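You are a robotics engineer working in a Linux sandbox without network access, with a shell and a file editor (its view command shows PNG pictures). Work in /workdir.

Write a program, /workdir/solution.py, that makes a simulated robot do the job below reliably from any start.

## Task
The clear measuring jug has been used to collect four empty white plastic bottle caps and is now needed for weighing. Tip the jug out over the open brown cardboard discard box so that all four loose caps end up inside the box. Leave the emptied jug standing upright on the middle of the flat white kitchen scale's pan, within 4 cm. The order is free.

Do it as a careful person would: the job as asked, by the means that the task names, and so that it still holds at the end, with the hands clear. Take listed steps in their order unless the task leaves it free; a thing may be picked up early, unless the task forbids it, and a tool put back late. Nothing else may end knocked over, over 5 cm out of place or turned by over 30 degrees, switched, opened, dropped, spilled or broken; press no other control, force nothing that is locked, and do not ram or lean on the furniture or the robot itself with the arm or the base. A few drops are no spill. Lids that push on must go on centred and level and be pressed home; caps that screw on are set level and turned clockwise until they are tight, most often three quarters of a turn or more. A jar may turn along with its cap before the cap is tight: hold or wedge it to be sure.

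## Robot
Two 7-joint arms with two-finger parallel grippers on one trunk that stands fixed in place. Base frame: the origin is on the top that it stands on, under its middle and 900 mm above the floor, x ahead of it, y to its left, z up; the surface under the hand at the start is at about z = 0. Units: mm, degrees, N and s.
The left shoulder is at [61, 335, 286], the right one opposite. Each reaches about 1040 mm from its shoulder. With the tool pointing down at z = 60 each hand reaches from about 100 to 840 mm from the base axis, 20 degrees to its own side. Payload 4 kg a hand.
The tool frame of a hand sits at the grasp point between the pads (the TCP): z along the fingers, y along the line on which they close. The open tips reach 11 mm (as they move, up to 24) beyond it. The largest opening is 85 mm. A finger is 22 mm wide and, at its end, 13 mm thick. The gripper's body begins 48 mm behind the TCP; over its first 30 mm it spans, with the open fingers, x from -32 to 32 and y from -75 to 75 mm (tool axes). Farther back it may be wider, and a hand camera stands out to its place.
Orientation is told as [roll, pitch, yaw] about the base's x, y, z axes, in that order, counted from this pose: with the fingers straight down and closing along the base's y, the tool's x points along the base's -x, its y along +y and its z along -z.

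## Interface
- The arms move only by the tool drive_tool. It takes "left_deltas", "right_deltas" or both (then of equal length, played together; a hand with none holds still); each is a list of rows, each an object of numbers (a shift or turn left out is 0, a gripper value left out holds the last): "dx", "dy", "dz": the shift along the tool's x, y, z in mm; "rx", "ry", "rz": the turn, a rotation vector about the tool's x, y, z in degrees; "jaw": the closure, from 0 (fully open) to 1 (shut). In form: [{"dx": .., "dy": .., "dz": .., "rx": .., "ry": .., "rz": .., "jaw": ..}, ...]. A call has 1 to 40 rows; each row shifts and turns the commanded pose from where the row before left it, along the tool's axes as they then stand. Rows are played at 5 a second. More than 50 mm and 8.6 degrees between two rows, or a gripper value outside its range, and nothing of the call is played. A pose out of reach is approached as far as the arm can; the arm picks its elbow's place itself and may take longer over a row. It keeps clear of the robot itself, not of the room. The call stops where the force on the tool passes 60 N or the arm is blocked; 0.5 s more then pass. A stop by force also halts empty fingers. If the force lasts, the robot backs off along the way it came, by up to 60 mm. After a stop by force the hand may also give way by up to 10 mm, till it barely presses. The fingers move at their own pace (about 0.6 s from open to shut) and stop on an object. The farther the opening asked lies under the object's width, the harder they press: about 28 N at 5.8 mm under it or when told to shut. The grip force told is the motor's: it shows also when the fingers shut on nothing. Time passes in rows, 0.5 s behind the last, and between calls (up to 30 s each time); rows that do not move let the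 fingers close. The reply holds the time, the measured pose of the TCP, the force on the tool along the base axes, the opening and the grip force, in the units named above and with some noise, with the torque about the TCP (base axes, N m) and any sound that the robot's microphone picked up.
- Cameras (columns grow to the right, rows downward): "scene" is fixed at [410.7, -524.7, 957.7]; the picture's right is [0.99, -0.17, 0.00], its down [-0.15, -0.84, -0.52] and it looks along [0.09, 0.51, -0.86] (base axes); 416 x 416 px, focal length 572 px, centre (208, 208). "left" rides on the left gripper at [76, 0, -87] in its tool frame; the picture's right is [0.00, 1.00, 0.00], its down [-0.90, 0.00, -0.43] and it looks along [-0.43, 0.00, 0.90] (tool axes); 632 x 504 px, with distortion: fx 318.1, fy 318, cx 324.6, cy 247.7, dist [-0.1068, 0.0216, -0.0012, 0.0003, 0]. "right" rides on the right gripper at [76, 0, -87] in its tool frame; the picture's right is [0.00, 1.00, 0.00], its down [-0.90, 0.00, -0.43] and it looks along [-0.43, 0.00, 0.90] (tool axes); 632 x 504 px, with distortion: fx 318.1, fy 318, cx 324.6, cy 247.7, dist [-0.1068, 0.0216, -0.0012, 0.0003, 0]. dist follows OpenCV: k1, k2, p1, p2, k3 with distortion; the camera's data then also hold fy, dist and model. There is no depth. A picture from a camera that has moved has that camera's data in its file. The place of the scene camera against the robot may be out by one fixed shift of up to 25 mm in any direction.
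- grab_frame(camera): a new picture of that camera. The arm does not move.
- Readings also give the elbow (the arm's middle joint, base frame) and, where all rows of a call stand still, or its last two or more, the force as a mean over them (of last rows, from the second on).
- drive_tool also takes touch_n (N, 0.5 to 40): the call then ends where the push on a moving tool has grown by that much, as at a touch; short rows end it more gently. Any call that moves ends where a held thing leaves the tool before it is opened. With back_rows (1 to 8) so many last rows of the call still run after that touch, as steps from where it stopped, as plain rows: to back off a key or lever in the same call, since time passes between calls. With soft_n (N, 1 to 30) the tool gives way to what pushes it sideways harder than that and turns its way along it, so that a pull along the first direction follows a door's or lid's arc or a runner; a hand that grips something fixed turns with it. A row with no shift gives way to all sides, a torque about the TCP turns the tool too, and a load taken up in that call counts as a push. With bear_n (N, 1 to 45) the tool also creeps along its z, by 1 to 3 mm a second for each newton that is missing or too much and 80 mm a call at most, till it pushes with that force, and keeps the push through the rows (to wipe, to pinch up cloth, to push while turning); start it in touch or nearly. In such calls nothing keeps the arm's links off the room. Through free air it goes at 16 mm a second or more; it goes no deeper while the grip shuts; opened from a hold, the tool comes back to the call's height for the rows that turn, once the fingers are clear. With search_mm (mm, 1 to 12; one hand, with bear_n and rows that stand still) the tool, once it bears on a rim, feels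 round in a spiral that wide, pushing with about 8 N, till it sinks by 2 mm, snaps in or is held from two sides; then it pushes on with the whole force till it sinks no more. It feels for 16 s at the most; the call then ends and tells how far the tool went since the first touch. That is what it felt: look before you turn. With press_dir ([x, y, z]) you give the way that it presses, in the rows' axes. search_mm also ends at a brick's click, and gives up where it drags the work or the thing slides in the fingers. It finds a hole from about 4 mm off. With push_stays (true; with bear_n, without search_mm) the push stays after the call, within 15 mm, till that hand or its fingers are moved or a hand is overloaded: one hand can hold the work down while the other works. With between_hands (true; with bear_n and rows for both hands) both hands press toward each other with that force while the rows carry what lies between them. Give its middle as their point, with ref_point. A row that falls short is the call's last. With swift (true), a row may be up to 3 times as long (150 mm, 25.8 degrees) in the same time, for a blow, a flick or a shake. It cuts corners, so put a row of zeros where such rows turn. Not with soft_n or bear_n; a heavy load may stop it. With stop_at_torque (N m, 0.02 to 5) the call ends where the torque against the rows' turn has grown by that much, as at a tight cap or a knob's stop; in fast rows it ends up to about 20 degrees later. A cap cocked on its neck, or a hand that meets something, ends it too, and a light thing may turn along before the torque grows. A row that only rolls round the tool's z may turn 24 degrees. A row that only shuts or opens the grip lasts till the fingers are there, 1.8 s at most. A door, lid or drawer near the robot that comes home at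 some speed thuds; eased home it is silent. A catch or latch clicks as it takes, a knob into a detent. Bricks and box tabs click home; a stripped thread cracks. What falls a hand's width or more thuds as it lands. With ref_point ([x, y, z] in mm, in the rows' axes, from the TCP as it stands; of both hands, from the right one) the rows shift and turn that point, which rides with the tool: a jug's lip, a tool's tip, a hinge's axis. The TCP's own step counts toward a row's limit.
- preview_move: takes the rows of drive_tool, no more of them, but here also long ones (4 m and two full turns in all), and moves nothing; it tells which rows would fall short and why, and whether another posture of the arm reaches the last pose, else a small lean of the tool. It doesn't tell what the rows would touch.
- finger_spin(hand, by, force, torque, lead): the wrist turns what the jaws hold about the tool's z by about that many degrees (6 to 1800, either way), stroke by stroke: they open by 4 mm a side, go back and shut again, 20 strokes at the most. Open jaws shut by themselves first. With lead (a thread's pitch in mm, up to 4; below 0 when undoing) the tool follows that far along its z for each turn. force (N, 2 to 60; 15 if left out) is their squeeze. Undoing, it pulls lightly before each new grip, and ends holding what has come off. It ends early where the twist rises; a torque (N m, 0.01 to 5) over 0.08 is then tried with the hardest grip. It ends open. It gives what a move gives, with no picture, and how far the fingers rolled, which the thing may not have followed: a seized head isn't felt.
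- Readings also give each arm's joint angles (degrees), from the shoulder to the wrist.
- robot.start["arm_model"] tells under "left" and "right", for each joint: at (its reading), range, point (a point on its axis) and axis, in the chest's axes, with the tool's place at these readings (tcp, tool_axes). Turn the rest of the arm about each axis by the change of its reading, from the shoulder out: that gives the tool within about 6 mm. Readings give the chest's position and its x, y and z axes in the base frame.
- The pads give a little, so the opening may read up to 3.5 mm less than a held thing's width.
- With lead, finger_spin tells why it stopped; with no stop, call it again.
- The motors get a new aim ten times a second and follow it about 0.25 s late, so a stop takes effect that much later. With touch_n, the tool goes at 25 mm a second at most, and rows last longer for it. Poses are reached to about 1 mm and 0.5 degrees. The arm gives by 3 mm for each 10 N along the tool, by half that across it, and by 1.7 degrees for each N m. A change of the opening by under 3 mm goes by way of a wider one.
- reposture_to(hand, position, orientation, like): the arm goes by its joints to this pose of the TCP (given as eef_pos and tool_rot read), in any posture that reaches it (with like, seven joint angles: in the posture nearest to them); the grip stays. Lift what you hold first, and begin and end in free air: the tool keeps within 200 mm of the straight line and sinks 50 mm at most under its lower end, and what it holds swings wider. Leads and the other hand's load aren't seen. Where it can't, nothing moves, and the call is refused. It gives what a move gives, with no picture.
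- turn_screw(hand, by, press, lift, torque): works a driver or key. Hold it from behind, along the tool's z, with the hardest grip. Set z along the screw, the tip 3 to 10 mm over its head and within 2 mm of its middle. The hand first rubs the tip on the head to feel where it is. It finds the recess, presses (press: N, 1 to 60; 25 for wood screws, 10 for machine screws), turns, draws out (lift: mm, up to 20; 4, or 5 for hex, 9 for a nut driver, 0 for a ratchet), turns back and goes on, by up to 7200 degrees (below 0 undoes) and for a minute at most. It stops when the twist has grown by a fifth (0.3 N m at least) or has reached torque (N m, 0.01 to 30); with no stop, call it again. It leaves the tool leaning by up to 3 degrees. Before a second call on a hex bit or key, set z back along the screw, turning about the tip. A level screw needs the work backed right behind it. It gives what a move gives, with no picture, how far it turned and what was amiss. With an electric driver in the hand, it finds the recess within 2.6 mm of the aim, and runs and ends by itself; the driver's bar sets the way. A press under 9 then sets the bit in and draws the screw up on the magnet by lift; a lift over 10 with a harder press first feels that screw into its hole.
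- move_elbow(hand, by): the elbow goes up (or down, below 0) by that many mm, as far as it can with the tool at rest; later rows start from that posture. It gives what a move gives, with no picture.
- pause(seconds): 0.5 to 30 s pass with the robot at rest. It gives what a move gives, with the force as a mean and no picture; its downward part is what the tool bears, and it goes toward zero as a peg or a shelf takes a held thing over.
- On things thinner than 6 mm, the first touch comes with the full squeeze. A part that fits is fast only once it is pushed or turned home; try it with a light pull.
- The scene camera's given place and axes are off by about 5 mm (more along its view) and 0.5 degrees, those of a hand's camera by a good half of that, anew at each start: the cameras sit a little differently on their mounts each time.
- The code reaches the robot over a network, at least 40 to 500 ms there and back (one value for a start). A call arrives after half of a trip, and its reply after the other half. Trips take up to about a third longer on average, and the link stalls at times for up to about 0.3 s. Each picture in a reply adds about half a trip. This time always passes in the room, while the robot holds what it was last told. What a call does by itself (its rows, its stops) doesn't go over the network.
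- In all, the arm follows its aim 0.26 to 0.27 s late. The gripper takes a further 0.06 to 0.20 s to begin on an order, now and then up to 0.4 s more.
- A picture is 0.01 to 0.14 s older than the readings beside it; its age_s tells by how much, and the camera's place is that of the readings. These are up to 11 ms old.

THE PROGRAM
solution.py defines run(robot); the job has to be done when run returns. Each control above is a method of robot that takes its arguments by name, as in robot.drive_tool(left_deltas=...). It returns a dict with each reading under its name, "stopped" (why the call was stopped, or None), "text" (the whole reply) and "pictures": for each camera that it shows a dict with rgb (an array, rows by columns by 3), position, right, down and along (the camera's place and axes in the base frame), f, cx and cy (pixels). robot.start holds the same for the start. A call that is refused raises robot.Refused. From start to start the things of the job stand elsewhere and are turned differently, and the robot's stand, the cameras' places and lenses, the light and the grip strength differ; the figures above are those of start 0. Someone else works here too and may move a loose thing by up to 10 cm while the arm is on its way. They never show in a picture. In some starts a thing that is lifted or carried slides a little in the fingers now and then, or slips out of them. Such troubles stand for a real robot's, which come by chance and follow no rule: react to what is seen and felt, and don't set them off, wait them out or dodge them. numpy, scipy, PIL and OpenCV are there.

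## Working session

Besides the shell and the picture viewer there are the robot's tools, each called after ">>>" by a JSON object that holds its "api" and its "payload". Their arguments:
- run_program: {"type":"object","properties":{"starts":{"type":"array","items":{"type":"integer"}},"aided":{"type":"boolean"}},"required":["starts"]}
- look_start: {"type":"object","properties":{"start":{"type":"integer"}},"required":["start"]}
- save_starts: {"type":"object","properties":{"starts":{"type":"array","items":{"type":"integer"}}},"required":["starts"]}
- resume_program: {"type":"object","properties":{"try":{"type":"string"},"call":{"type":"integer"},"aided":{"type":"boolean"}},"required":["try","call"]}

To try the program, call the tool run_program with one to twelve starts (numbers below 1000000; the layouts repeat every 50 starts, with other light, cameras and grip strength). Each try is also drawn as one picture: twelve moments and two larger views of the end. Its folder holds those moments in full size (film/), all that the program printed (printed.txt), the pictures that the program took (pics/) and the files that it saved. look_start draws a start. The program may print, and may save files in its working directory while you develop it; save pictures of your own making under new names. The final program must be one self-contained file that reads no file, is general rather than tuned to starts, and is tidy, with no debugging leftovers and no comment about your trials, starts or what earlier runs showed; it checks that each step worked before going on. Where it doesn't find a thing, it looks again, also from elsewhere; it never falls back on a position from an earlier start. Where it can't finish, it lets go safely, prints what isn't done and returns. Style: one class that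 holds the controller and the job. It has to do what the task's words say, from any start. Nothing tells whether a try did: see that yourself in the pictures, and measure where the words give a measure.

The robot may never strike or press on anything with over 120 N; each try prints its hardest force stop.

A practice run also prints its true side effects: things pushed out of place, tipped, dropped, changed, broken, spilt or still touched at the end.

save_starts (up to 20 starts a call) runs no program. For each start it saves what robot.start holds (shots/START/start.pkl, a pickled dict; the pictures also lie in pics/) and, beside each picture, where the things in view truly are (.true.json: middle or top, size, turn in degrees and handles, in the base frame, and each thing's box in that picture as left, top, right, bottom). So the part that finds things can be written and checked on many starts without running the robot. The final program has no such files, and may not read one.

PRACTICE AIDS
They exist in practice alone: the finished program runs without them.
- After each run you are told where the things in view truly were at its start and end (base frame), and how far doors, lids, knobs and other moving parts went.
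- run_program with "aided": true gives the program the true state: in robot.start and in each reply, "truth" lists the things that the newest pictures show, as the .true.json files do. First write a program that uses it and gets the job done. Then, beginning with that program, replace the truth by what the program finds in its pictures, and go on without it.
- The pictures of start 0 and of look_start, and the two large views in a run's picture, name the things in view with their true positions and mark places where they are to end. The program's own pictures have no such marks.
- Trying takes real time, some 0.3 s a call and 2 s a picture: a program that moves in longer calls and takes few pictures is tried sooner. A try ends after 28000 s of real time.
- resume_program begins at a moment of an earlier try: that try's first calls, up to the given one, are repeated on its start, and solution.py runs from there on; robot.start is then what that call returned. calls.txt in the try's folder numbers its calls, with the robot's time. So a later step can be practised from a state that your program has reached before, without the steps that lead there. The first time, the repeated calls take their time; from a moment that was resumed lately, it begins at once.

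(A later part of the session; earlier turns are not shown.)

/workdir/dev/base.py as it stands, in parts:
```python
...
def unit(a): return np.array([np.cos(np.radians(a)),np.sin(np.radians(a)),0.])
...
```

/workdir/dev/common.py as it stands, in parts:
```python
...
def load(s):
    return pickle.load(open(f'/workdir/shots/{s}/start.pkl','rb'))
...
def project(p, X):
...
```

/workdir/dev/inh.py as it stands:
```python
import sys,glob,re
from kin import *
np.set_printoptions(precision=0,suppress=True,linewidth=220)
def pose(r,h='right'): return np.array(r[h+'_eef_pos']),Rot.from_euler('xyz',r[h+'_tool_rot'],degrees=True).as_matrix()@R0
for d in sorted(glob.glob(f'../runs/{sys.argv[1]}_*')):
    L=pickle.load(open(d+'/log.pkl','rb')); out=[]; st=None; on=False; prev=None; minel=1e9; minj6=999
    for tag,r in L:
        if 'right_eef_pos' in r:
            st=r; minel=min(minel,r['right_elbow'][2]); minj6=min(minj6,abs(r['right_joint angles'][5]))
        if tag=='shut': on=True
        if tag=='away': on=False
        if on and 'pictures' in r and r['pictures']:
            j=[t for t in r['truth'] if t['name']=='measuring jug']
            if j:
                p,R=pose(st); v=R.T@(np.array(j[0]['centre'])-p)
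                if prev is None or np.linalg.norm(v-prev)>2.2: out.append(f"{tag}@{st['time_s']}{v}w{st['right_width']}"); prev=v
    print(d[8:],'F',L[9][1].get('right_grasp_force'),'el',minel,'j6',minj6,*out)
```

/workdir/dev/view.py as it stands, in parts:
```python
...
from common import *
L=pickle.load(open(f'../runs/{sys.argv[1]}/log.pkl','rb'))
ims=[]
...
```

View /workdir/dev/z.png

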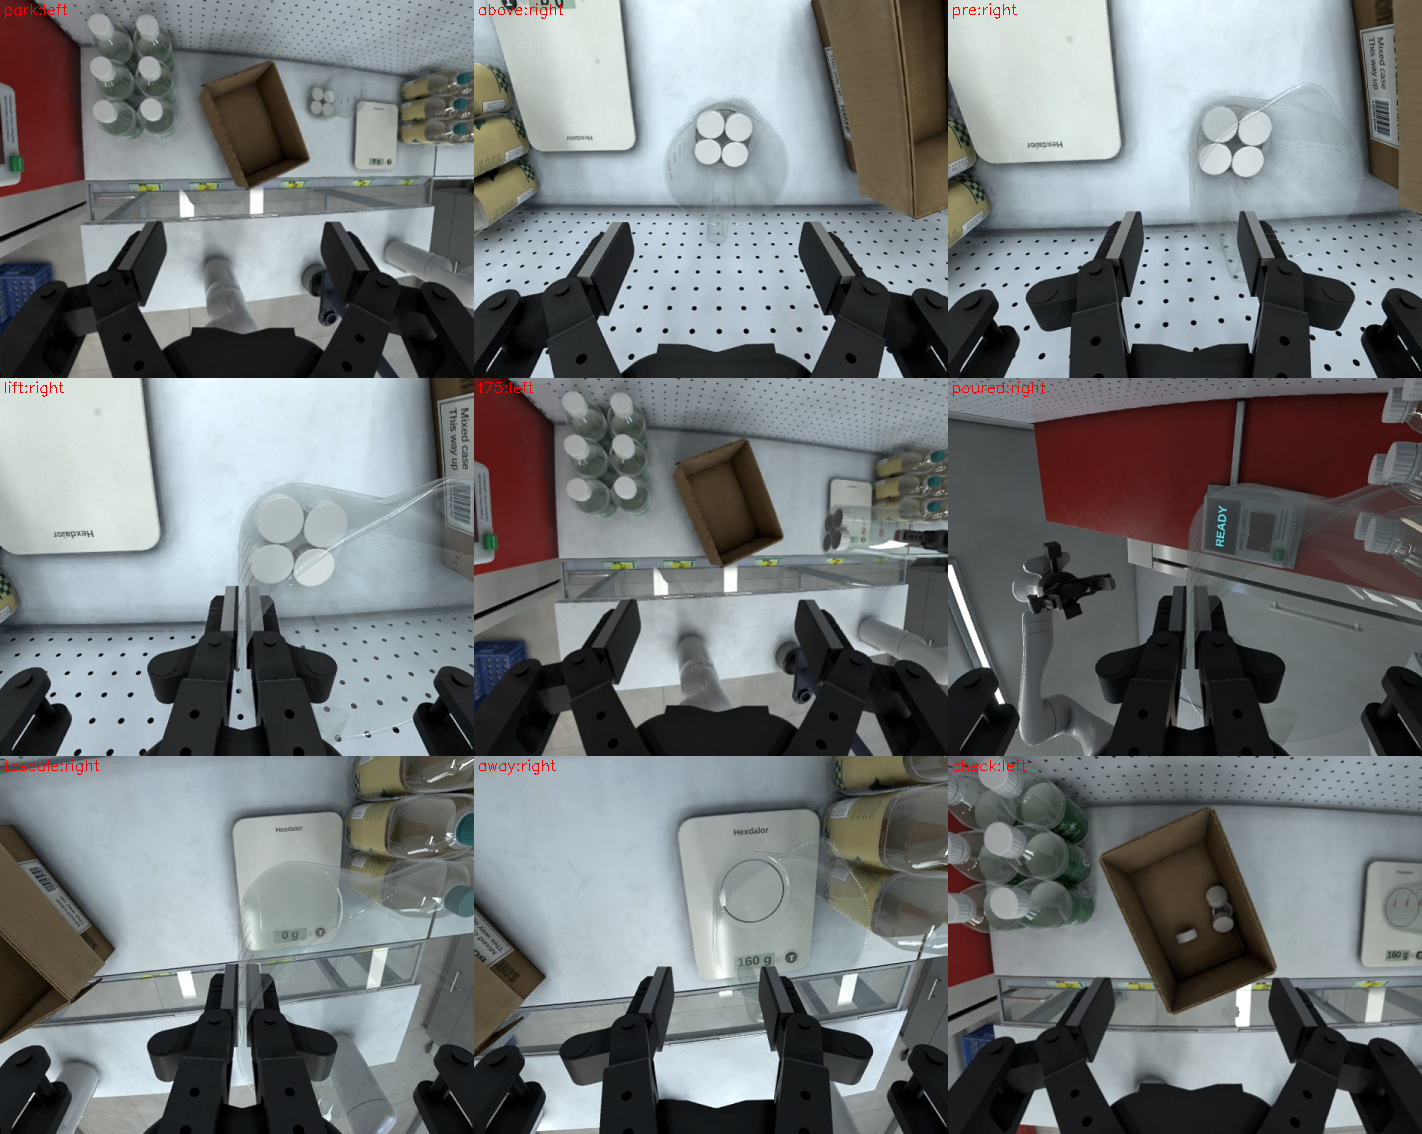

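>>> {"api": "run_program", "payload": {"starts": [8,10,12,14,15,17,18,19,20,21,22,23], "aided": true}}

```text
start 8: the program ran to its end; ended at 52 s after 39 calls; force stops 0; side effects: none; picture: runs/006_start8/film.png
truly, at the start (base frame, mm): measuring jug middle [497.0, -29.0, 73.0], turned 173.0 degrees; delivery carton middle [417.0, 287.0, 75.0], turned -176.0 degrees; kitchen scale pan top [448.0, -205.0, 18.0], turned -90.0 degrees; bottle cap middle [534.0, -14.0, 12.0], turned -96.0 degrees; bottle cap middle [529.0, -53.0, 12.0], turned -99.0 degrees; bottle cap middle [495.0, -9.0, 12.0], turned -99.0 degrees; bottle cap middle [490.0, -48.0, 12.0], turned -96.0 degrees; bottle cap middle [444.0, -353.0, 190.0], turned -93.0 degrees; bottle cap middle [515.0, -347.0, 190.0], turned -90.0 degrees; bottle cap middle [588.0, -356.0, 190.0], turned -88.0 degrees; bottle cap middle [445.0, 475.0, 196.0], turned -80.0 degrees; kitchen scale middle [430.0, -205.0, 9.0], turned -90.0 degrees; green tea bottle middle [444.0, -353.0, 97.0], turned -93.0 degrees; kitchen scale tare button middle [344.0, -260.0, 19.0], slid to -0.0 (shut 0.0, open 2.0); bottle cap middle [442.0, -452.0, 190.0], turned -92.0 degrees; green tea bottle middle [515.0, -347.0, 97.0], turned -90.0 degrees
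truly, at the end (base frame, mm): measuring jug middle [466.0, -208.0, 91.0], turned -16.0 degrees; delivery carton middle [417.0, 287.0, 75.0], turned -176.0 degrees; kitchen scale pan top [448.0, -205.0, 18.0], turned -90.0 degrees; bottle cap middle [431.0, 265.0, 25.0], turned 19.0 degrees; bottle cap middle [376.0, 228.0, 14.0], turned -131.0 degrees; bottle cap middle [435.0, 241.0, 26.0], turned 21.0 degrees; bottle cap middle [453.0, 224.0, 27.0], turned 161.0 degrees; bottle cap middle [444.0, -353.0, 190.0], turned -93.0 degrees; kitchen scale middle [430.0, -205.0, 9.0], turned -90.0 degrees; green tea bottle middle [444.0, -353.0, 97.0], turned -93.0 degrees; green tea bottle middle [515.0, -347.0, 97.0], turned -90.0 degrees; kitchen scale tare button middle [344.0, -260.0, 19.0], slid to -0.0 (shut 0.0, open 2.0); bottle cap middle [445.0, 475.0, 196.0], turned -80.0 degrees; green tea bottle middle [588.0, -356.0, 97.0], turned -88.0 degrees; bottle cap middle [524.0, 478.0, 196.0], turned -110.0 degrees; price ticket middle [270.0, -188.0, -25.0], turned -90.0 degrees
truly, parts that move: kitchen scale tare button slides from 0 (shut) to 2 (open) mm: -0 at the start, -0 to -0 on the way, -0 at the end; green power key slides from 0 (shut) to 4 (open) mm: -0 at the start, -0 to -0 on the way, -0 at the end; clear ticket flap turns from 0 (shut) to 105 (open) degrees: -0 at the start, -0 to -0 on the way, -0 at the end

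start 10: the program ran to its end; ended at 58 s after 39 calls; force stops 0; side effects: none; picture: runs/006_start10/film.png
truly, at the start (base frame, mm): measuring jug middle [401.0, -40.0, 73.0], turned 0.0 degrees; delivery carton middle [487.0, 212.0, 75.0], turned 23.0 degrees; kitchen scale pan top [448.0, -205.0, 18.0], turned -90.0 degrees; bottle cap middle [367.0, -60.0, 12.0], turned 92.0 degrees; bottle cap middle [366.0, -21.0, 12.0], turned 89.0 degrees; bottle cap middle [406.0, -59.0, 12.0], turned 89.0 degrees; bottle cap middle [405.0, -20.0, 12.0], turned 91.0 degrees; bottle cap middle [444.0, -353.0, 190.0], turned -93.0 degrees; bottle cap middle [515.0, -347.0, 190.0], turned -90.0 degrees; bottle cap middle [588.0, -356.0, 190.0], turned -88.0 degrees; bottle cap middle [442.0, -452.0, 190.0], turned -92.0 degrees; green tea bottle middle [444.0, -353.0, 97.0], turned -93.0 degrees; kitchen scale tare button middle [344.0, -260.0, 19.0], slid to -0.0 (shut 0.0, open 2.0); kitchen scale middle [430.0, -205.0, 9.0], turned -90.0 degrees; bottle cap middle [515.0, -454.0, 190.0], turned -89.0 degrees; green tea bottle middle [515.0, -347.0, 97.0], turned -90.0 degrees
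truly, at the end (base frame, mm): measuring jug middle [434.0, -199.0, 91.0], turned 172.0 degrees; delivery carton middle [487.0, 212.0, 75.0], turned 23.0 degrees; kitchen scale pan top [448.0, -205.0, 18.0], turned -90.0 degrees; bottle cap middle [406.0, 142.0, 25.0], turned -5.0 degrees; bottle cap middle [378.0, 224.0, 14.0], turned -108.0 degrees; bottle cap middle [427.0, 111.0, 25.0], turned 23.0 degrees; bottle cap middle [470.0, 157.0, 14.0], turned 124.0 degrees; kitchen scale middle [430.0, -205.0, 9.0], turned -90.0 degrees; green tea bottle middle [444.0, -353.0, 97.0], turned -93.0 degrees; green tea bottle middle [515.0, -347.0, 97.0], turned -90.0 degrees; kitchen scale tare button middle [344.0, -260.0, 19.0], slid to -0.0 (shut 0.0, open 2.0); green tea bottle middle [588.0, -356.0, 97.0], turned -88.0 degrees; bottle cap middle [445.0, 475.0, 196.0], turned -80.0 degrees; price ticket middle [270.0, -188.0, -25.0], turned -90.0 degrees; bottle cap middle [524.0, 478.0, 196.0], turned -110.0 degrees; green tea bottle middle [442.0, -452.0, 97.0], turned -92.0 degrees
truly, parts that move: kitchen scale tare button slides from 0 (shut) to 2 (open) mm: -0 at the start, -0 to -0 on the way, -0 at the end; green power key slides from 0 (shut) to 4 (open) mm: -0 at the start, -0 to -0 on the way, -0 at the end; clear ticket flap turns from 0 (shut) to 105 (open) degrees: -0 at the start, -0 to -0 on the way, -0 at the end

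start 12: the program ran to its end; ended at 53 s after 39 calls; force stops 0; side effects: none; picture: runs/006_start12/film.png
truly, at the start (base frame, mm): measuring jug middle [531.0, -11.0, 73.0], turned 23.0 degrees; delivery carton middle [430.0, 242.0, 75.0], turned 87.0 degrees; kitchen scale pan top [448.0, -205.0, 18.0], turned -90.0 degrees; bottle cap middle [507.0, -43.0, 12.0], turned 114.0 degrees; bottle cap middle [492.0, -6.0, 12.0], turned 111.0 degrees; bottle cap middle [543.0, -28.0, 12.0], turned 111.0 degrees; bottle cap middle [528.0, 8.0, 12.0], turned 114.0 degrees; bottle cap middle [444.0, -353.0, 190.0], turned -93.0 degrees; bottle cap middle [515.0, -347.0, 190.0], turned -90.0 degrees; bottle cap middle [588.0, -356.0, 190.0], turned -88.0 degrees; bottle cap middle [442.0, -452.0, 190.0], turned -92.0 degrees; green tea bottle middle [444.0, -353.0, 97.0], turned -93.0 degrees; kitchen scale tare button middle [344.0, -260.0, 19.0], slid to -0.0 (shut 0.0, open 2.0); kitchen scale middle [430.0, -205.0, 9.0], turned -90.0 degrees; bottle cap middle [445.0, 475.0, 196.0], turned -80.0 degrees; green tea bottle middle [515.0, -347.0, 97.0], turned -90.0 degrees
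truly, at the end (base frame, mm): measuring jug middle [436.0, -207.0, 91.0], turned -165.0 degrees; delivery carton middle [430.0, 242.0, 75.0], turned 87.0 degrees; kitchen scale pan top [448.0, -205.0, 18.0], turned -90.0 degrees; bottle cap middle [458.0, 225.0, 14.0], turned -81.0 degrees; bottle cap middle [476.0, 144.0, 14.0], turned -53.0 degrees; bottle cap middle [365.0, 223.0, 14.0], turned -71.0 degrees; bottle cap middle [389.0, 167.0, 14.0], turned -62.0 degrees; kitchen scale middle [430.0, -205.0, 9.0], turned -90.0 degrees; green tea bottle middle [444.0, -353.0, 97.0], turned -93.0 degrees; green tea bottle middle [515.0, -347.0, 97.0], turned -90.0 degrees; kitchen scale tare button middle [344.0, -260.0, 19.0], slid to -0.0 (shut 0.0, open 2.0); green tea bottle middle [588.0, -356.0, 97.0], turned -88.0 degrees; bottle cap middle [445.0, 475.0, 196.0], turned -80.0 degrees; price ticket middle [270.0, -188.0, -25.0], turned -90.0 degrees; bottle cap middle [524.0, 478.0, 196.0], turned -110.0 degrees; green tea bottle middle [442.0, -452.0, 97.0], turned -92.0 degrees
truly, parts that move: kitchen scale tare button slides from 0 (shut) to 2 (open) mm: -0 at the start, -0 to -0 on the way, -0 at the end; green power key slides from 0 (shut) to 4 (open) mm: -0 at the start, -0 to -0 on the way, -0 at the end; clear ticket flap turns from 0 (shut) to 105 (open) degrees: -0 at the start, -0 to -0 on the way, -0 at the end

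start 14: the program ran to its end; ended at 54 s after 39 calls; force stops 0; side effects: none; picture: runs/006_start14/film.png
truly, at the start (base frame, mm): measuring jug middle [388.0, 20.0, 73.0], turned -178.0 degrees; delivery carton middle [448.0, 270.0, 75.0], turned 70.0 degrees; kitchen scale pan top [448.0, -155.0, 18.0], turned -90.0 degrees; bottle cap middle [422.0, 41.0, 12.0], turned -86.0 degrees; bottle cap middle [423.0, 2.0, 12.0], turned -90.0 degrees; bottle cap middle [383.0, 40.0, 12.0], turned -90.0 degrees; bottle cap middle [384.0, 1.0, 12.0], turned -87.0 degrees; bottle cap middle [444.0, -303.0, 190.0], turned -93.0 degrees; bottle cap middle [515.0, -297.0, 190.0], turned -90.0 degrees; bottle cap middle [588.0, -306.0, 190.0], turned -88.0 degrees; bottle cap middle [442.0, -402.0, 190.0], turned -92.0 degrees; bottle cap middle [515.0, -404.0, 190.0], turned -89.0 degrees; green tea bottle middle [444.0, -303.0, 97.0], turned -93.0 degrees; green tea bottle middle [515.0, -297.0, 97.0], turned -90.0 degrees; bottle cap middle [445.0, 525.0, 196.0], turned -80.0 degrees; bottle cap middle [589.0, -405.0, 190.0], turned -91.0 degrees
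truly, at the end (base frame, mm): measuring jug middle [463.0, -154.0, 91.0], turned -3.0 degrees; delivery carton middle [448.0, 270.0, 75.0], turned 70.0 degrees; kitchen scale pan top [448.0, -155.0, 18.0], turned -90.0 degrees; bottle cap middle [374.0, 248.0, 14.0], turned -176.0 degrees; bottle cap middle [453.0, 296.0, 14.0], turned 39.0 degrees; bottle cap middle [422.0, 184.0, 14.0], turned 53.0 degrees; bottle cap middle [470.0, 161.0, 14.0], turned -136.0 degrees; bottle cap middle [444.0, -303.0, 190.0], turned -93.0 degrees; bottle cap middle [515.0, -297.0, 190.0], turned -90.0 degrees; kitchen scale middle [430.0, -155.0, 9.0], turned -90.0 degrees; green tea bottle middle [444.0, -303.0, 97.0], turned -93.0 degrees; green tea bottle middle [515.0, -297.0, 97.0], turned -90.0 degrees; kitchen scale tare button middle [344.0, -210.0, 19.0], slid to -0.0 (shut 0.0, open 2.0); green tea bottle middle [588.0, -306.0, 97.0], turned -88.0 degrees; bottle cap middle [445.0, 525.0, 196.0], turned -80.0 degrees; price ticket middle [270.0, -138.0, -25.0], turned -90.0 degrees
truly, parts that move: kitchen scale tare button slides from 0 (shut) to 2 (open) mm: -0 at the start, -0 to -0 on the way, -0 at the end; clear ticket flap turns from 0 (shut) to 105 (open) degrees: -0 at the start, -0 to -0 on the way, -0 at the end; green power key slides from 0 (shut) to 4 (open) mm: -0 at the start, -0 to -0 on the way, -0 at the end

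start 15: the program ran to its end; ended at 68 s after 39 calls; force stops 0; side effects: none; picture: runs/006_start15/film.png
truly, at the start (base frame, mm): measuring jug middle [517.0, -19.0, 73.0], turned -6.0 degrees; delivery carton middle [474.0, 222.0, 75.0], turned 14.0 degrees; kitchen scale pan top [448.0, -205.0, 18.0], turned -90.0 degrees; bottle cap middle [481.0, -35.0, 12.0], turned 86.0 degrees; bottle cap middle [485.0, 4.0, 12.0], turned 83.0 degrees; bottle cap middle [520.0, -38.0, 12.0], turned 83.0 degrees; bottle cap middle [523.0, 1.0, 12.0], turned 85.0 degrees; bottle cap middle [444.0, -353.0, 190.0], turned -93.0 degrees; bottle cap middle [515.0, -347.0, 190.0], turned -90.0 degrees; bottle cap middle [442.0, -452.0, 190.0], turned -92.0 degrees; green tea bottle middle [444.0, -353.0, 97.0], turned -93.0 degrees; bottle cap middle [445.0, 475.0, 196.0], turned -80.0 degrees; kitchen scale tare button middle [344.0, -260.0, 19.0], slid to -0.0 (shut 0.0, open 2.0); kitchen scale middle [430.0, -205.0, 9.0], turned -90.0 degrees; bottle cap middle [515.0, -454.0, 190.0], turned -89.0 degrees; green tea bottle middle [515.0, -347.0, 97.0], turned -90.0 degrees
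truly, at the end (base frame, mm): measuring jug middle [434.0, -201.0, 91.0], turned 169.0 degrees; delivery carton middle [474.0, 222.0, 75.0], turned 14.0 degrees; kitchen scale pan top [448.0, -205.0, 18.0], turned -90.0 degrees; bottle cap middle [424.0, 266.0, 14.0], turned 137.0 degrees; bottle cap middle [472.0, 195.0, 22.0], turned 132.0 degrees; bottle cap middle [465.0, 159.0, 14.0], turned -86.0 degrees; bottle cap middle [593.0, 193.0, 25.0], turned -72.0 degrees; kitchen scale middle [430.0, -205.0, 9.0], turned -90.0 degrees; green tea bottle middle [444.0, -353.0, 97.0], turned -93.0 degrees; green tea bottle middle [515.0, -347.0, 97.0], turned -90.0 degrees; kitchen scale tare button middle [344.0, -260.0, 19.0], slid to -0.0 (shut 0.0, open 2.0); green tea bottle middle [588.0, -356.0, 97.0], turned -88.0 degrees; bottle cap middle [445.0, 475.0, 196.0], turned -80.0 degrees; price ticket middle [270.0, -188.0, -25.0], turned -90.0 degrees; bottle cap middle [524.0, 478.0, 196.0], turned -110.0 degrees; green tea bottle middle [442.0, -452.0, 97.0], turned -92.0 degrees
truly, parts that move: kitchen scale tare button slides from 0 (shut) to 2 (open) mm: -0 at the start, -0 to -0 on the way, -0 at the end; green power key slides from 0 (shut) to 4 (open) mm: -0 at the start, -0 to -0 on the way, -0 at the end; clear ticket flap turns from 0 (shut) to 105 (open) degrees: -0 at the start, -0 to -0 on the way, -0 at the end

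start 17: the program ran to its end; ended at 58 s after 39 calls; force stops 0; side effects: none; picture: runs/006_start17/film.png
truly, at the start (base frame, mm): measuring jug middle [360.0, -81.0, 73.0], turned 6.0 degrees; delivery carton middle [451.0, 203.0, 75.0], turned 0.0 degrees; kitchen scale pan top [448.0, -255.0, 18.0], turned -90.0 degrees; bottle cap middle [328.0, -104.0, 12.0], turned 97.0 degrees; bottle cap middle [324.0, -65.0, 12.0], turned 94.0 degrees; bottle cap middle [367.0, -100.0, 12.0], turned 94.0 degrees; bottle cap middle [362.0, -61.0, 12.0], turned 97.0 degrees; bottle cap middle [444.0, -403.0, 190.0], turned -93.0 degrees; bottle cap middle [515.0, -397.0, 190.0], turned -90.0 degrees; bottle cap middle [445.0, 425.0, 196.0], turned -80.0 degrees; bottle cap middle [442.0, -502.0, 190.0], turned -92.0 degrees; kitchen scale tare button middle [344.0, -310.0, 19.0], slid to -0.0 (shut 0.0, open 2.0); green tea bottle middle [444.0, -403.0, 97.0], turned -93.0 degrees; kitchen scale middle [430.0, -255.0, 9.0], turned -90.0 degrees; bottle cap middle [524.0, 428.0, 196.0], turned -110.0 degrees; clear ticket flap middle [233.0, 45.0, -3.0], turned to -0.0 degrees (shut 0.0, open 105.0)
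truly, at the end (base frame, mm): measuring jug middle [433.0, -255.0, 91.0], turned -179.0 degrees; delivery carton middle [451.0, 203.0, 75.0], turned 0.0 degrees; kitchen scale pan top [448.0, -255.0, 18.0], turned -90.0 degrees; bottle cap middle [480.0, 157.0, 14.0], turned 126.0 degrees; bottle cap middle [549.0, 145.0, 14.0], turned -48.0 degrees; bottle cap middle [428.0, 203.0, 14.0], turned -146.0 degrees; bottle cap middle [433.0, 146.0, 14.0], turned -56.0 degrees; bottle cap middle [444.0, -403.0, 190.0], turned -93.0 degrees; bottle cap middle [515.0, -397.0, 190.0], turned -90.0 degrees; kitchen scale middle [430.0, -255.0, 9.0], turned -90.0 degrees; green tea bottle middle [444.0, -403.0, 97.0], turned -93.0 degrees; green tea bottle middle [515.0, -397.0, 97.0], turned -90.0 degrees; kitchen scale tare button middle [344.0, -310.0, 19.0], slid to -0.0 (shut 0.0, open 2.0); bottle cap middle [445.0, 425.0, 196.0], turned -80.0 degrees; green tea bottle middle [588.0, -406.0, 97.0], turned -88.0 degrees; bottle cap middle [524.0, 428.0, 196.0], turned -110.0 degrees
truly, parts that move: kitchen scale tare button slides from 0 (shut) to 2 (open) mm: -0 at the start, -0 to -0 on the way, -0 at the end; clear ticket flap turns from 0 (shut) to 105 (open) degrees: -0 at the start, -0 to -0 on the way, -0 at the end; green power key slides from 0 (shut) to 4 (open) mm: -0 at the start, -0 to -0 on the way, -0 at the end

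start 18: the program ran to its end; ended at 57 s after 39 calls; force stops 0; side effects: none; picture: runs/006_start18/film.png
truly, at the start (base frame, mm): measuring jug middle [485.0, -15.0, 73.0], turned 180.0 degrees; delivery carton middle [493.0, 235.0, 75.0], turned -152.0 degrees; kitchen scale pan top [498.0, -205.0, 18.0], turned -90.0 degrees; bottle cap middle [519.0, 5.0, 12.0], turned -89.0 degrees; bottle cap middle [519.0, -35.0, 12.0], turned -92.0 degrees; bottle cap middle [480.0, 4.0, 12.0], turned -92.0 degrees; bottle cap middle [480.0, -35.0, 12.0], turned -89.0 degrees; bottle cap middle [494.0, -353.0, 190.0], turned -93.0 degrees; bottle cap middle [565.0, -347.0, 190.0], turned -90.0 degrees; bottle cap middle [495.0, 475.0, 196.0], turned -80.0 degrees; bottle cap middle [492.0, -452.0, 190.0], turned -92.0 degrees; bottle cap middle [638.0, -356.0, 190.0], turned -88.0 degrees
truly, at the end (base frame, mm): measuring jug middle [510.0, -203.0, 91.0], turned 1.0 degrees; delivery carton middle [493.0, 235.0, 75.0], turned -152.0 degrees; kitchen scale pan top [498.0, -205.0, 18.0], turned -90.0 degrees; bottle cap middle [420.0, 164.0, 22.0], turned 46.0 degrees; bottle cap middle [520.0, 201.0, 14.0], turned 107.0 degrees; bottle cap middle [402.0, 196.0, 14.0], turned 161.0 degrees; bottle cap middle [471.0, 154.0, 14.0], turned 139.0 degrees; bottle cap middle [494.0, -353.0, 190.0], turned -93.0 degrees; kitchen scale middle [480.0, -205.0, 9.0], turned -90.0 degrees; green tea bottle middle [494.0, -353.0, 97.0], turned -93.0 degrees; green tea bottle middle [565.0, -347.0, 97.0], turned -90.0 degrees; kitchen scale tare button middle [394.0, -260.0, 19.0], slid to -0.0 (shut 0.0, open 2.0); green tea bottle middle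 [638.0, -356.0, 97.0], turned -88.0 degrees; bottle cap middle [495.0, 475.0, 196.0], turned -80.0 degrees; price ticket middle [320.0, -188.0, -25.0], turned -90.0 degrees; bottle cap middle [574.0, 478.0, 196.0], turned -110.0 degrees
truly, parts that move: green power key slides from 0 (shut) to 4 (open) mm: -0 at the start, -0 to -0 on the way, -0 at the end; kitchen scale tare button slides from 0 (shut) to 2 (open) mm: -0 at the start, -0 to -0 on the way, -0 at the end; clear ticket flap turns from 0 (shut) to 105 (open) degrees: -0 at the start, -0 to -0 on the way, -0 at the end

start 19: the program ran to its end; ended at 59 s after 39 calls; force stops 0; side effects: none; picture: runs/006_start19/film.png
truly, at the start (base frame, mm): measuring jug middle [503.0, -26.0, 73.0], turned -179.0 degrees; delivery carton middle [502.0, 225.0, 75.0], turned 110.0 degrees; kitchen scale pan top [498.0, -205.0, 18.0], turned -90.0 degrees; bottle cap middle [537.0, -6.0, 12.0], turned -88.0 degrees; bottle cap middle [538.0, -45.0, 12.0], turned -91.0 degrees; bottle cap middle [498.0, -7.0, 12.0], turned -91.0 degrees; bottle cap middle [499.0, -46.0, 12.0], turned -88.0 degrees; bottle cap middle [494.0, -353.0, 190.0], turned -93.0 degrees; bottle cap middle [565.0, -347.0, 190.0], turned -90.0 degrees; bottle cap middle [492.0, -452.0, 190.0], turned -92.0 degrees; clear ticket flap middle [283.0, 95.0, -3.0], turned to -0.0 degrees (shut 0.0, open 105.0); bottle cap middle [495.0, 475.0, 196.0], turned -80.0 degrees
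truly, at the end (base frame, mm): measuring jug middle [513.0, -205.0, 91.0], turned -4.0 degrees; delivery carton middle [502.0, 225.0, 75.0], turned 110.0 degrees; kitchen scale pan top [498.0, -205.0, 18.0], turned -90.0 degrees; bottle cap middle [458.0, 160.0, 14.0], turned 175.0 degrees; bottle cap middle [582.0, 145.0, 14.0], turned 108.0 degrees; bottle cap middle [528.0, 198.0, 14.0], turned -58.0 degrees; bottle cap middle [480.0, 101.0, 25.0], turned -164.0 degrees; kitchen scale middle [480.0, -205.0, 9.0], turned -90.0 degrees; green tea bottle middle [494.0, -353.0, 97.0], turned -93.0 degrees; green tea bottle middle [565.0, -347.0, 97.0], turned -90.0 degrees; kitchen scale tare button middle [394.0, -260.0, 19.0], slid to -0.0 (shut 0.0, open 2.0); green tea bottle middle [638.0, -356.0, 97.0], turned -88.0 degrees; bottle cap middle [495.0, 475.0, 196.0], turned -80.0 degrees; price ticket middle [320.0, -188.0, -25.0], turned -90.0 degrees; bottle cap middle [574.0, 478.0, 196.0], turned -110.0 degrees; green tea bottle middle [492.0, -452.0, 97.0], turned -92.0 degrees
truly, parts that move: clear ticket flap turns from 0 (shut) to 105 (open) degrees: -0 at the start, -0 to -0 on the way, -0 at the end; green power key slides from 0 (shut) to 4 (open) mm: -0 at the start, -0 to -0 on the way, -0 at the end; kitchen scale tare button slides from 0 (shut) to 2 (open) mm: -0 at the start, -0 to -0 on the way, -0 at the end

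start 20: the program ran to its end; ended at 55 s after 39 calls; force stops 0; side effects: none; picture: runs/006_start20/film.png
truly, at the start (base frame, mm): measuring jug middle [485.0, -15.0, 73.0], turned 180.0 degrees; delivery carton middle [474.0, 200.0, 75.0], turned 165.0 degrees; kitchen scale pan top [498.0, -205.0, 18.0], turned -90.0 degrees; bottle cap middle [519.0, 5.0, 12.0], turned -89.0 degrees; bottle cap middle [519.0, -35.0, 12.0], turned -92.0 degrees; bottle cap middle [480.0, 4.0, 12.0], turned -92.0 degrees; bottle cap middle [480.0, -35.0, 12.0], turned -89.0 degrees; bottle cap middle [494.0, -353.0, 190.0], turned -93.0 degrees; bottle cap middle [565.0, -347.0, 190.0], turned -90.0 degrees; bottle cap middle [495.0, 475.0, 196.0], turned -80.0 degrees; clear ticket flap middle [283.0, 95.0, -3.0], turned to -0.0 degrees (shut 0.0, open 105.0); bottle cap middle [492.0, -452.0, 190.0], turned -92.0 degrees; kitchen scale tare button middle [394.0, -260.0, 19.0], slid to -0.0 (shut 0.0, open 2.0); bottle cap middle [638.0, -356.0, 190.0], turned -88.0 degrees; price ticket middle [320.0, 77.0, -25.0], turned -90.0 degrees; green tea bottle middle [494.0, -353.0, 97.0], turned -93.0 degrees
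truly, at the end (base frame, mm): measuring jug middle [512.0, -208.0, 91.0], turned -9.0 degrees; delivery carton middle [474.0, 200.0, 75.0], turned 165.0 degrees; kitchen scale pan top [498.0, -205.0, 18.0], turned -90.0 degrees; bottle cap middle [478.0, 208.0, 14.0], turned 19.0 degrees; bottle cap middle [444.0, 142.0, 25.0], turned -103.0 degrees; bottle cap middle [532.0, 120.0, 25.0], turned 109.0 degrees; bottle cap middle [488.0, 141.0, 25.0], turned -150.0 degrees; bottle cap middle [494.0, -353.0, 190.0], turned -93.0 degrees; kitchen scale middle [480.0, -205.0, 9.0], turned -90.0 degrees; green tea bottle middle [494.0, -353.0, 97.0], turned -93.0 degrees; green tea bottle middle [565.0, -347.0, 97.0], turned -90.0 degrees; kitchen scale tare button middle [394.0, -260.0, 19.0], slid to -0.0 (shut 0.0, open 2.0); green tea bottle middle [638.0, -356.0, 97.0], turned -88.0 degrees; price ticket middle [320.0, -188.0, -25.0], turned -90.0 degrees; bottle cap middle [495.0, 475.0, 196.0], turned -80.0 degrees; green tea bottle middle [492.0, -452.0, 97.0], turned -92.0 degrees
truly, parts that move: clear ticket flap turns from 0 (shut) to 105 (open) degrees: -0 at the start, -0 to -0 on the way, -0 at the end; kitchen scale tare button slides from 0 (shut) to 2 (open) mm: -0 at the start, -0 to -0 on the way, -0 at the end; green power key slides from 0 (shut) to 4 (open) mm: -0 at the start, -0 to -0 on the way, -0 at the end

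start 21: the program ran to its end; ended at 56 s after 39 calls; force stops 0; side effects: none; picture: runs/006_start21/film.png
truly, at the start (base frame, mm): measuring jug middle [510.0, -4.0, 73.0], turned -13.0 degrees; delivery carton middle [483.0, 256.0, 75.0], turned -161.0 degrees; kitchen scale pan top [448.0, -205.0, 18.0], turned -90.0 degrees; bottle cap middle [473.0, -16.0, 12.0], turned 79.0 degrees; bottle cap middle [481.0, 22.0, 12.0], turned 76.0 degrees; bottle cap middle [511.0, -24.0, 12.0], turned 76.0 degrees; bottle cap middle [519.0, 14.0, 12.0], turned 78.0 degrees; bottle cap middle [444.0, -353.0, 190.0], turned -93.0 degrees; bottle cap middle [515.0, -347.0, 190.0], turned -90.0 degrees; bottle cap middle [445.0, 475.0, 196.0], turned -80.0 degrees; bottle cap middle [588.0, -356.0, 190.0], turned -88.0 degrees; kitchen scale middle [430.0, -205.0, 9.0], turned -90.0 degrees; bottle cap middle [442.0, -452.0, 190.0], turned -92.0 degrees; green tea bottle middle [444.0, -353.0, 97.0], turned -93.0 degrees; kitchen scale tare button middle [344.0, -260.0, 19.0], slid to -0.0 (shut 0.0, open 2.0); bottle cap middle [524.0, 478.0, 196.0], turned -110.0 degrees
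truly, at the end (base frame, mm): measuring jug middle [435.0, -200.0, 91.0], turned 162.0 degrees; delivery carton middle [483.0, 256.0, 75.0], turned -161.0 degrees; kitchen scale pan top [448.0, -205.0, 18.0], turned -90.0 degrees; bottle cap middle [415.0, 198.0, 14.0], turned 19.0 degrees; bottle cap middle [385.0, 238.0, 25.0], turned 163.0 degrees; bottle cap middle [476.0, 186.0, 14.0], turned -17.0 degrees; bottle cap middle [511.0, 205.0, 14.0], turned -10.0 degrees; kitchen scale middle [430.0, -205.0, 9.0], turned -90.0 degrees; green tea bottle middle [444.0, -353.0, 97.0], turned -93.0 degrees; green tea bottle middle [515.0, -347.0, 97.0], turned -90.0 degrees; kitchen scale tare button middle [344.0, -260.0, 19.0], slid to -0.0 (shut 0.0, open 2.0); bottle cap middle [445.0, 475.0, 196.0], turned -80.0 degrees; green tea bottle middle [588.0, -356.0, 97.0], turned -88.0 degrees; bottle cap middle [524.0, 478.0, 196.0], turned -110.0 degrees; price ticket middle [270.0, -188.0, -25.0], turned -90.0 degrees; bottle cap middle [604.0, 482.0, 196.0], turned -60.0 degrees
truly, parts that move: kitchen scale tare button slides from 0 (shut) to 2 (open) mm: -0 at the start, -0 to -0 on the way, -0 at the end; green power key slides from 0 (shut) to 4 (open) mm: -0 at the start, -0 to -0 on the way, -0 at the end; clear ticket flap turns from 0 (shut) to 105 (open) degrees: -0 at the start, -0 to -0 on the way, -0 at the end

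start 22: the program ran to its end; ended at 50 s after 39 calls; force stops 0; side effects: none; picture: runs/006_start22/film.png
truly, at the start (base frame, mm): measuring jug middle [385.0, -15.0, 73.0], turned 180.0 degrees; delivery carton middle [392.0, 224.0, 75.0], turned 86.0 degrees; kitchen scale pan top [398.0, -205.0, 18.0], turned -90.0 degrees; bottle cap middle [419.0, 5.0, 12.0], turned -89.0 degrees; bottle cap middle [419.0, -35.0, 12.0], turned -92.0 degrees; bottle cap middle [380.0, 4.0, 12.0], turned -92.0 degrees; bottle cap middle [380.0, -35.0, 12.0], turned -89.0 degrees; bottle cap middle [394.0, -353.0, 190.0], turned -93.0 degrees; bottle cap middle [465.0, -347.0, 190.0], turned -90.0 degrees; bottle cap middle [538.0, -356.0, 190.0], turned -88.0 degrees; bottle cap middle [395.0, 475.0, 196.0], turned -80.0 degrees; bottle cap middle [392.0, -452.0, 190.0], turned -92.0 degrees; green tea bottle middle [394.0, -353.0, 97.0], turned -93.0 degrees; kitchen scale middle [380.0, -205.0, 9.0], turned -90.0 degrees; bottle cap middle [474.0, 478.0, 196.0], turned -110.0 degrees; green tea bottle middle [465.0, -347.0, 97.0], turned -90.0 degrees
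truly, at the end (base frame, mm): measuring jug middle [413.0, -204.0, 91.0], turned -4.0 degrees; delivery carton middle [392.0, 224.0, 75.0], turned 86.0 degrees; kitchen scale pan top [398.0, -205.0, 18.0], turned -90.0 degrees; bottle cap middle [419.0, 150.0, 14.0], turned 154.0 degrees; bottle cap middle [449.0, 202.0, 26.0], turned 145.0 degrees; bottle cap middle [336.0, 157.0, 14.0], turned -162.0 degrees; bottle cap middle [376.0, 127.0, 14.0], turned 2.0 degrees; bottle cap middle [394.0, -353.0, 190.0], turned -93.0 degrees; kitchen scale middle [380.0, -205.0, 9.0], turned -90.0 degrees; green tea bottle middle [394.0, -353.0, 97.0], turned -93.0 degrees; green tea bottle middle [465.0, -347.0, 97.0], turned -90.0 degrees; kitchen scale tare button middle [294.0, -260.0, 19.0], slid to -0.0 (shut 0.0, open 2.0); green tea bottle middle [538.0, -356.0, 97.0], turned -88.0 degrees; bottle cap middle [395.0, 475.0, 196.0], turned -80.0 degrees; price ticket middle [220.0, -188.0, -25.0], turned -90.0 degrees; bottle cap middle [474.0, 478.0, 196.0], turned -110.0 degrees
truly, parts that move: green power key slides from 0 (shut) to 4 (open) mm: -0 at the start, -0 to -0 on the way, -0 at the end; kitchen scale tare button slides from 0 (shut) to 2 (open) mm: -0 at the start, -0 to -0 on the way, -0 at the end; clear ticket flap turns from 0 (shut) to 105 (open) degrees: -0 at the start, -0 to -0 on the way, -0 at the end

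start 23: the program ran to its end; ended at 53 s after 39 calls; force stops 0; side effects: none; picture: runs/006_start23/film.png
truly, at the start (base frame, mm): measuring jug middle [435.0, -15.0, 73.0], turned 180.0 degrees; delivery carton middle [484.0, 241.0, 75.0], turned 62.0 degrees; kitchen scale pan top [448.0, -205.0, 18.0], turned -90.0 degrees; bottle cap middle [469.0, 5.0, 12.0], turned -89.0 degrees; bottle cap middle [469.0, -35.0, 12.0], turned -92.0 degrees; bottle cap middle [430.0, 5.0, 12.0], turned -92.0 degrees; bottle cap middle [430.0, -35.0, 12.0], turned -89.0 degrees; bottle cap middle [444.0, -353.0, 190.0], turned -93.0 degrees; bottle cap middle [515.0, -347.0, 190.0], turned -90.0 degrees; bottle cap middle [588.0, -356.0, 190.0], turned -88.0 degrees; bottle cap middle [445.0, 475.0, 196.0], turned -80.0 degrees; kitchen scale middle [430.0, -205.0, 9.0], turned -90.0 degrees; kitchen scale tare button middle [344.0, -260.0, 19.0], slid to -0.0 (shut 0.0, open 2.0); green tea bottle middle [444.0, -353.0, 97.0], turned -93.0 degrees; bottle cap middle [442.0, -452.0, 190.0], turned -92.0 degrees; green tea bottle middle [515.0, -347.0, 97.0], turned -90.0 degrees
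truly, at the end (base frame, mm): measuring jug middle [462.0, -205.0, 91.0], turned -4.0 degrees; delivery carton middle [484.0, 241.0, 75.0], turned 62.0 degrees; kitchen scale pan top [448.0, -205.0, 18.0], turned -90.0 degrees; bottle cap middle [470.0, 228.0, 14.0], turned -118.0 degrees; bottle cap middle [389.0, 190.0, 14.0], turned 45.0 degrees; bottle cap middle [434.0, 214.0, 14.0], turned 67.0 degrees; bottle cap middle [504.0, 154.0, 25.0], turned -65.0 degrees; kitchen scale middle [430.0, -205.0, 9.0], turned -90.0 degrees; green tea bottle middle [444.0, -353.0, 97.0], turned -93.0 degrees; green tea bottle middle [515.0, -347.0, 97.0], turned -90.0 degrees; kitchen scale tare button middle [344.0, -260.0, 19.0], slid to -0.0 (shut 0.0, open 2.0); bottle cap middle [445.0, 475.0, 196.0], turned -80.0 degrees; green tea bottle middle [588.0, -356.0, 97.0], turned -88.0 degrees; bottle cap middle [524.0, 478.0, 196.0], turned -110.0 degrees; price ticket middle [270.0, -188.0, -25.0], turned -90.0 degrees; bottle cap middle [604.0, 482.0, 196.0], turned -60.0 degrees
truly, parts that move: kitchen scale tare button slides from 0 (shut) to 2 (open) mm: -0 at the start, -0 to -0 on the way, -0 at the end; green power key slides from 0 (shut) to 4 (open) mm: -0 at the start, -0 to -0 on the way, -0 at the end; clear ticket flap turns from 0 (shut) to 105 (open) degrees: -0 at the start, -0 to -0 on the way, -0 at the end
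```

```bash
cd /workdir/dev; python3 inh.py 006
```

```text
006_start10 F 23.7 el 445.7 j6 35.9 shut@14.7[-15.  52.  52.]w4.8
006_start12 F 21.9 el 448.1 j6 25.0 shut@14.3[-13.  57.  53.]w5.1
006_start14 F 21.4 el 463.5 j6 35.4 shut@13.3[15. 52. 51.]w5.3
006_start15 F 26.7 el 460.0 j6 38.2 shut@17.2[-15.  50.  52.]w4.6
006_start17 F 34.4 el 472.0 j6 35.1 shut@15.0[-15.  54.  53.]w4.9
006_start18 F 28.8 el 460.3 j6 45.7 shut@14.8[15. 52. 52.]w5.1 toscale@46.7[14. 51. 54.]w4.6
006_start19 F 20.2 el 458.3 j6 47.0 shut@15.1[15. 53. 54.]w5.0
006_start20 F 32.8 el 466.8 j6 46.4 shut@14.2[15. 52. 53.]w5.1 toscale@44.1[14. 53. 55.]w4.6
006_start21 F 21.0 el 432.9 j6 30.7 shut@14.1[-14.  50.  52.]w3.9
006_start22 F 35.7 el 468.7 j6 27.1 shut@13.6[14. 52. 53.]w5.2
006_start23 F 34.0 el 458.0 j6 43.2 shut@14.3[15. 52. 52.]w5.5
006_start8 F 40.7 el 466.9 j6 34.8 shut@13.9[14. 54. 51.]w4.0 go@29.8[16. 56. 51.]w3.1
```

```bash
cd /workdir/dev; cat >> common.py <<'E'
import glob
def views(pattern,tag,cam):
    out=[]
    for d in sorted(sum([glob.glob(f'/workdir/runs/{p}_*') for p in pattern.split(',')],[])):
        L=pickle.load(open(d+'/log.pkl','rb')); T={}
        for t,r in L:
            for x in (r.get('truth') or []):
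                if x['name']!='bottle cap': T[x['name']]=x
            if t==tag and cam in (r.get('pictures') or {}): out.append((d.split('/')[-1],r['pictures'][cam],dict(T,caps=[x for x in r.get('truth') or [] if x['name']=='bottle cap' and x['centre'][2]<170])))
    return out
def taxis(T):
    j=T['measuring jug']; a=np.radians(j['yaw'])
    return np.array(j['centre'][:2])-14.5*np.array([np.cos(a),np.sin(a)]),j['yaw']
def patch(p,c,yaw,z,hu,hv,res):
    a=np.radians(yaw); u=np.array([np.cos(a),np.sin(a)]); v=np.array([-u[1],u[0]])
    U,V=np.meshgrid(np.arange(-hu,hu+res/2,res),np.arange(-hv,hv+res/2,res),indexing='ij')
    P=np.dstack([c[0]+U*u[0]+V*v[0],c[1]+U*u[1]+V*v[1],np.full(U.shape,float(z))])
    uv=project(p,P).astype(np.float32)
    return cv2.remap(p['rgb'].astype(np.float32),uv[...,0],uv[...,1],cv2.INTER_CUBIC)
E
cat > g1.py <<'E'
from common import *
def grad(im):
    g=cv2.GaussianBlur(np.log(np.maximum(im.mean(2),0)+8),(0,0),1.5)
    m=np.hypot(cv2.Sobel(g,cv2.CV_32F,1,0),cv2.Sobel(g,cv2.CV_32F,0,1))
    e=2.5*np.median(m)
    return m*m/(m*m+e*e)
tiles=[]
V=views('005,006','above','right'); A=views('005,006','away','right')
for S,z,z0 in ((V,145,0),(V,130,0),(V,20.5,0),(A,2,18)):
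    acc=[]
    for n,p,T in S:
        c,y=taxis(T); acc.append(grad(patch(p,c,y,z+z0,120,90,0.5)))
    t=(np.clip(np.mean(acc,0)*1.3,0,1)*255).astype(np.uint8); t=cv2.cvtColor(t,cv2.COLOR_GRAY2BGR)
    for r in range(-100,101,20): cv2.circle(t,(180,240+2*r),1,(0,0,255),-1); cv2.circle(t,(180+2*r,240),1,(0,0,255),-1)
    tiles.append(t)
row2=[]
for k in (0,3,7,12):
    n,p,T=V[k]; c,y=taxis(T); row2.append(cv2.cvtColor((grad(patch(p,c,y,140,120,90,0.5))*255).astype(np.uint8),cv2.COLOR_GRAY2BGR))
cv2.imwrite('z.png',np.vstack([np.hstack(tiles),np.hstack(row2)]))
E
python3 g1.py
```

```text
(no output)
```

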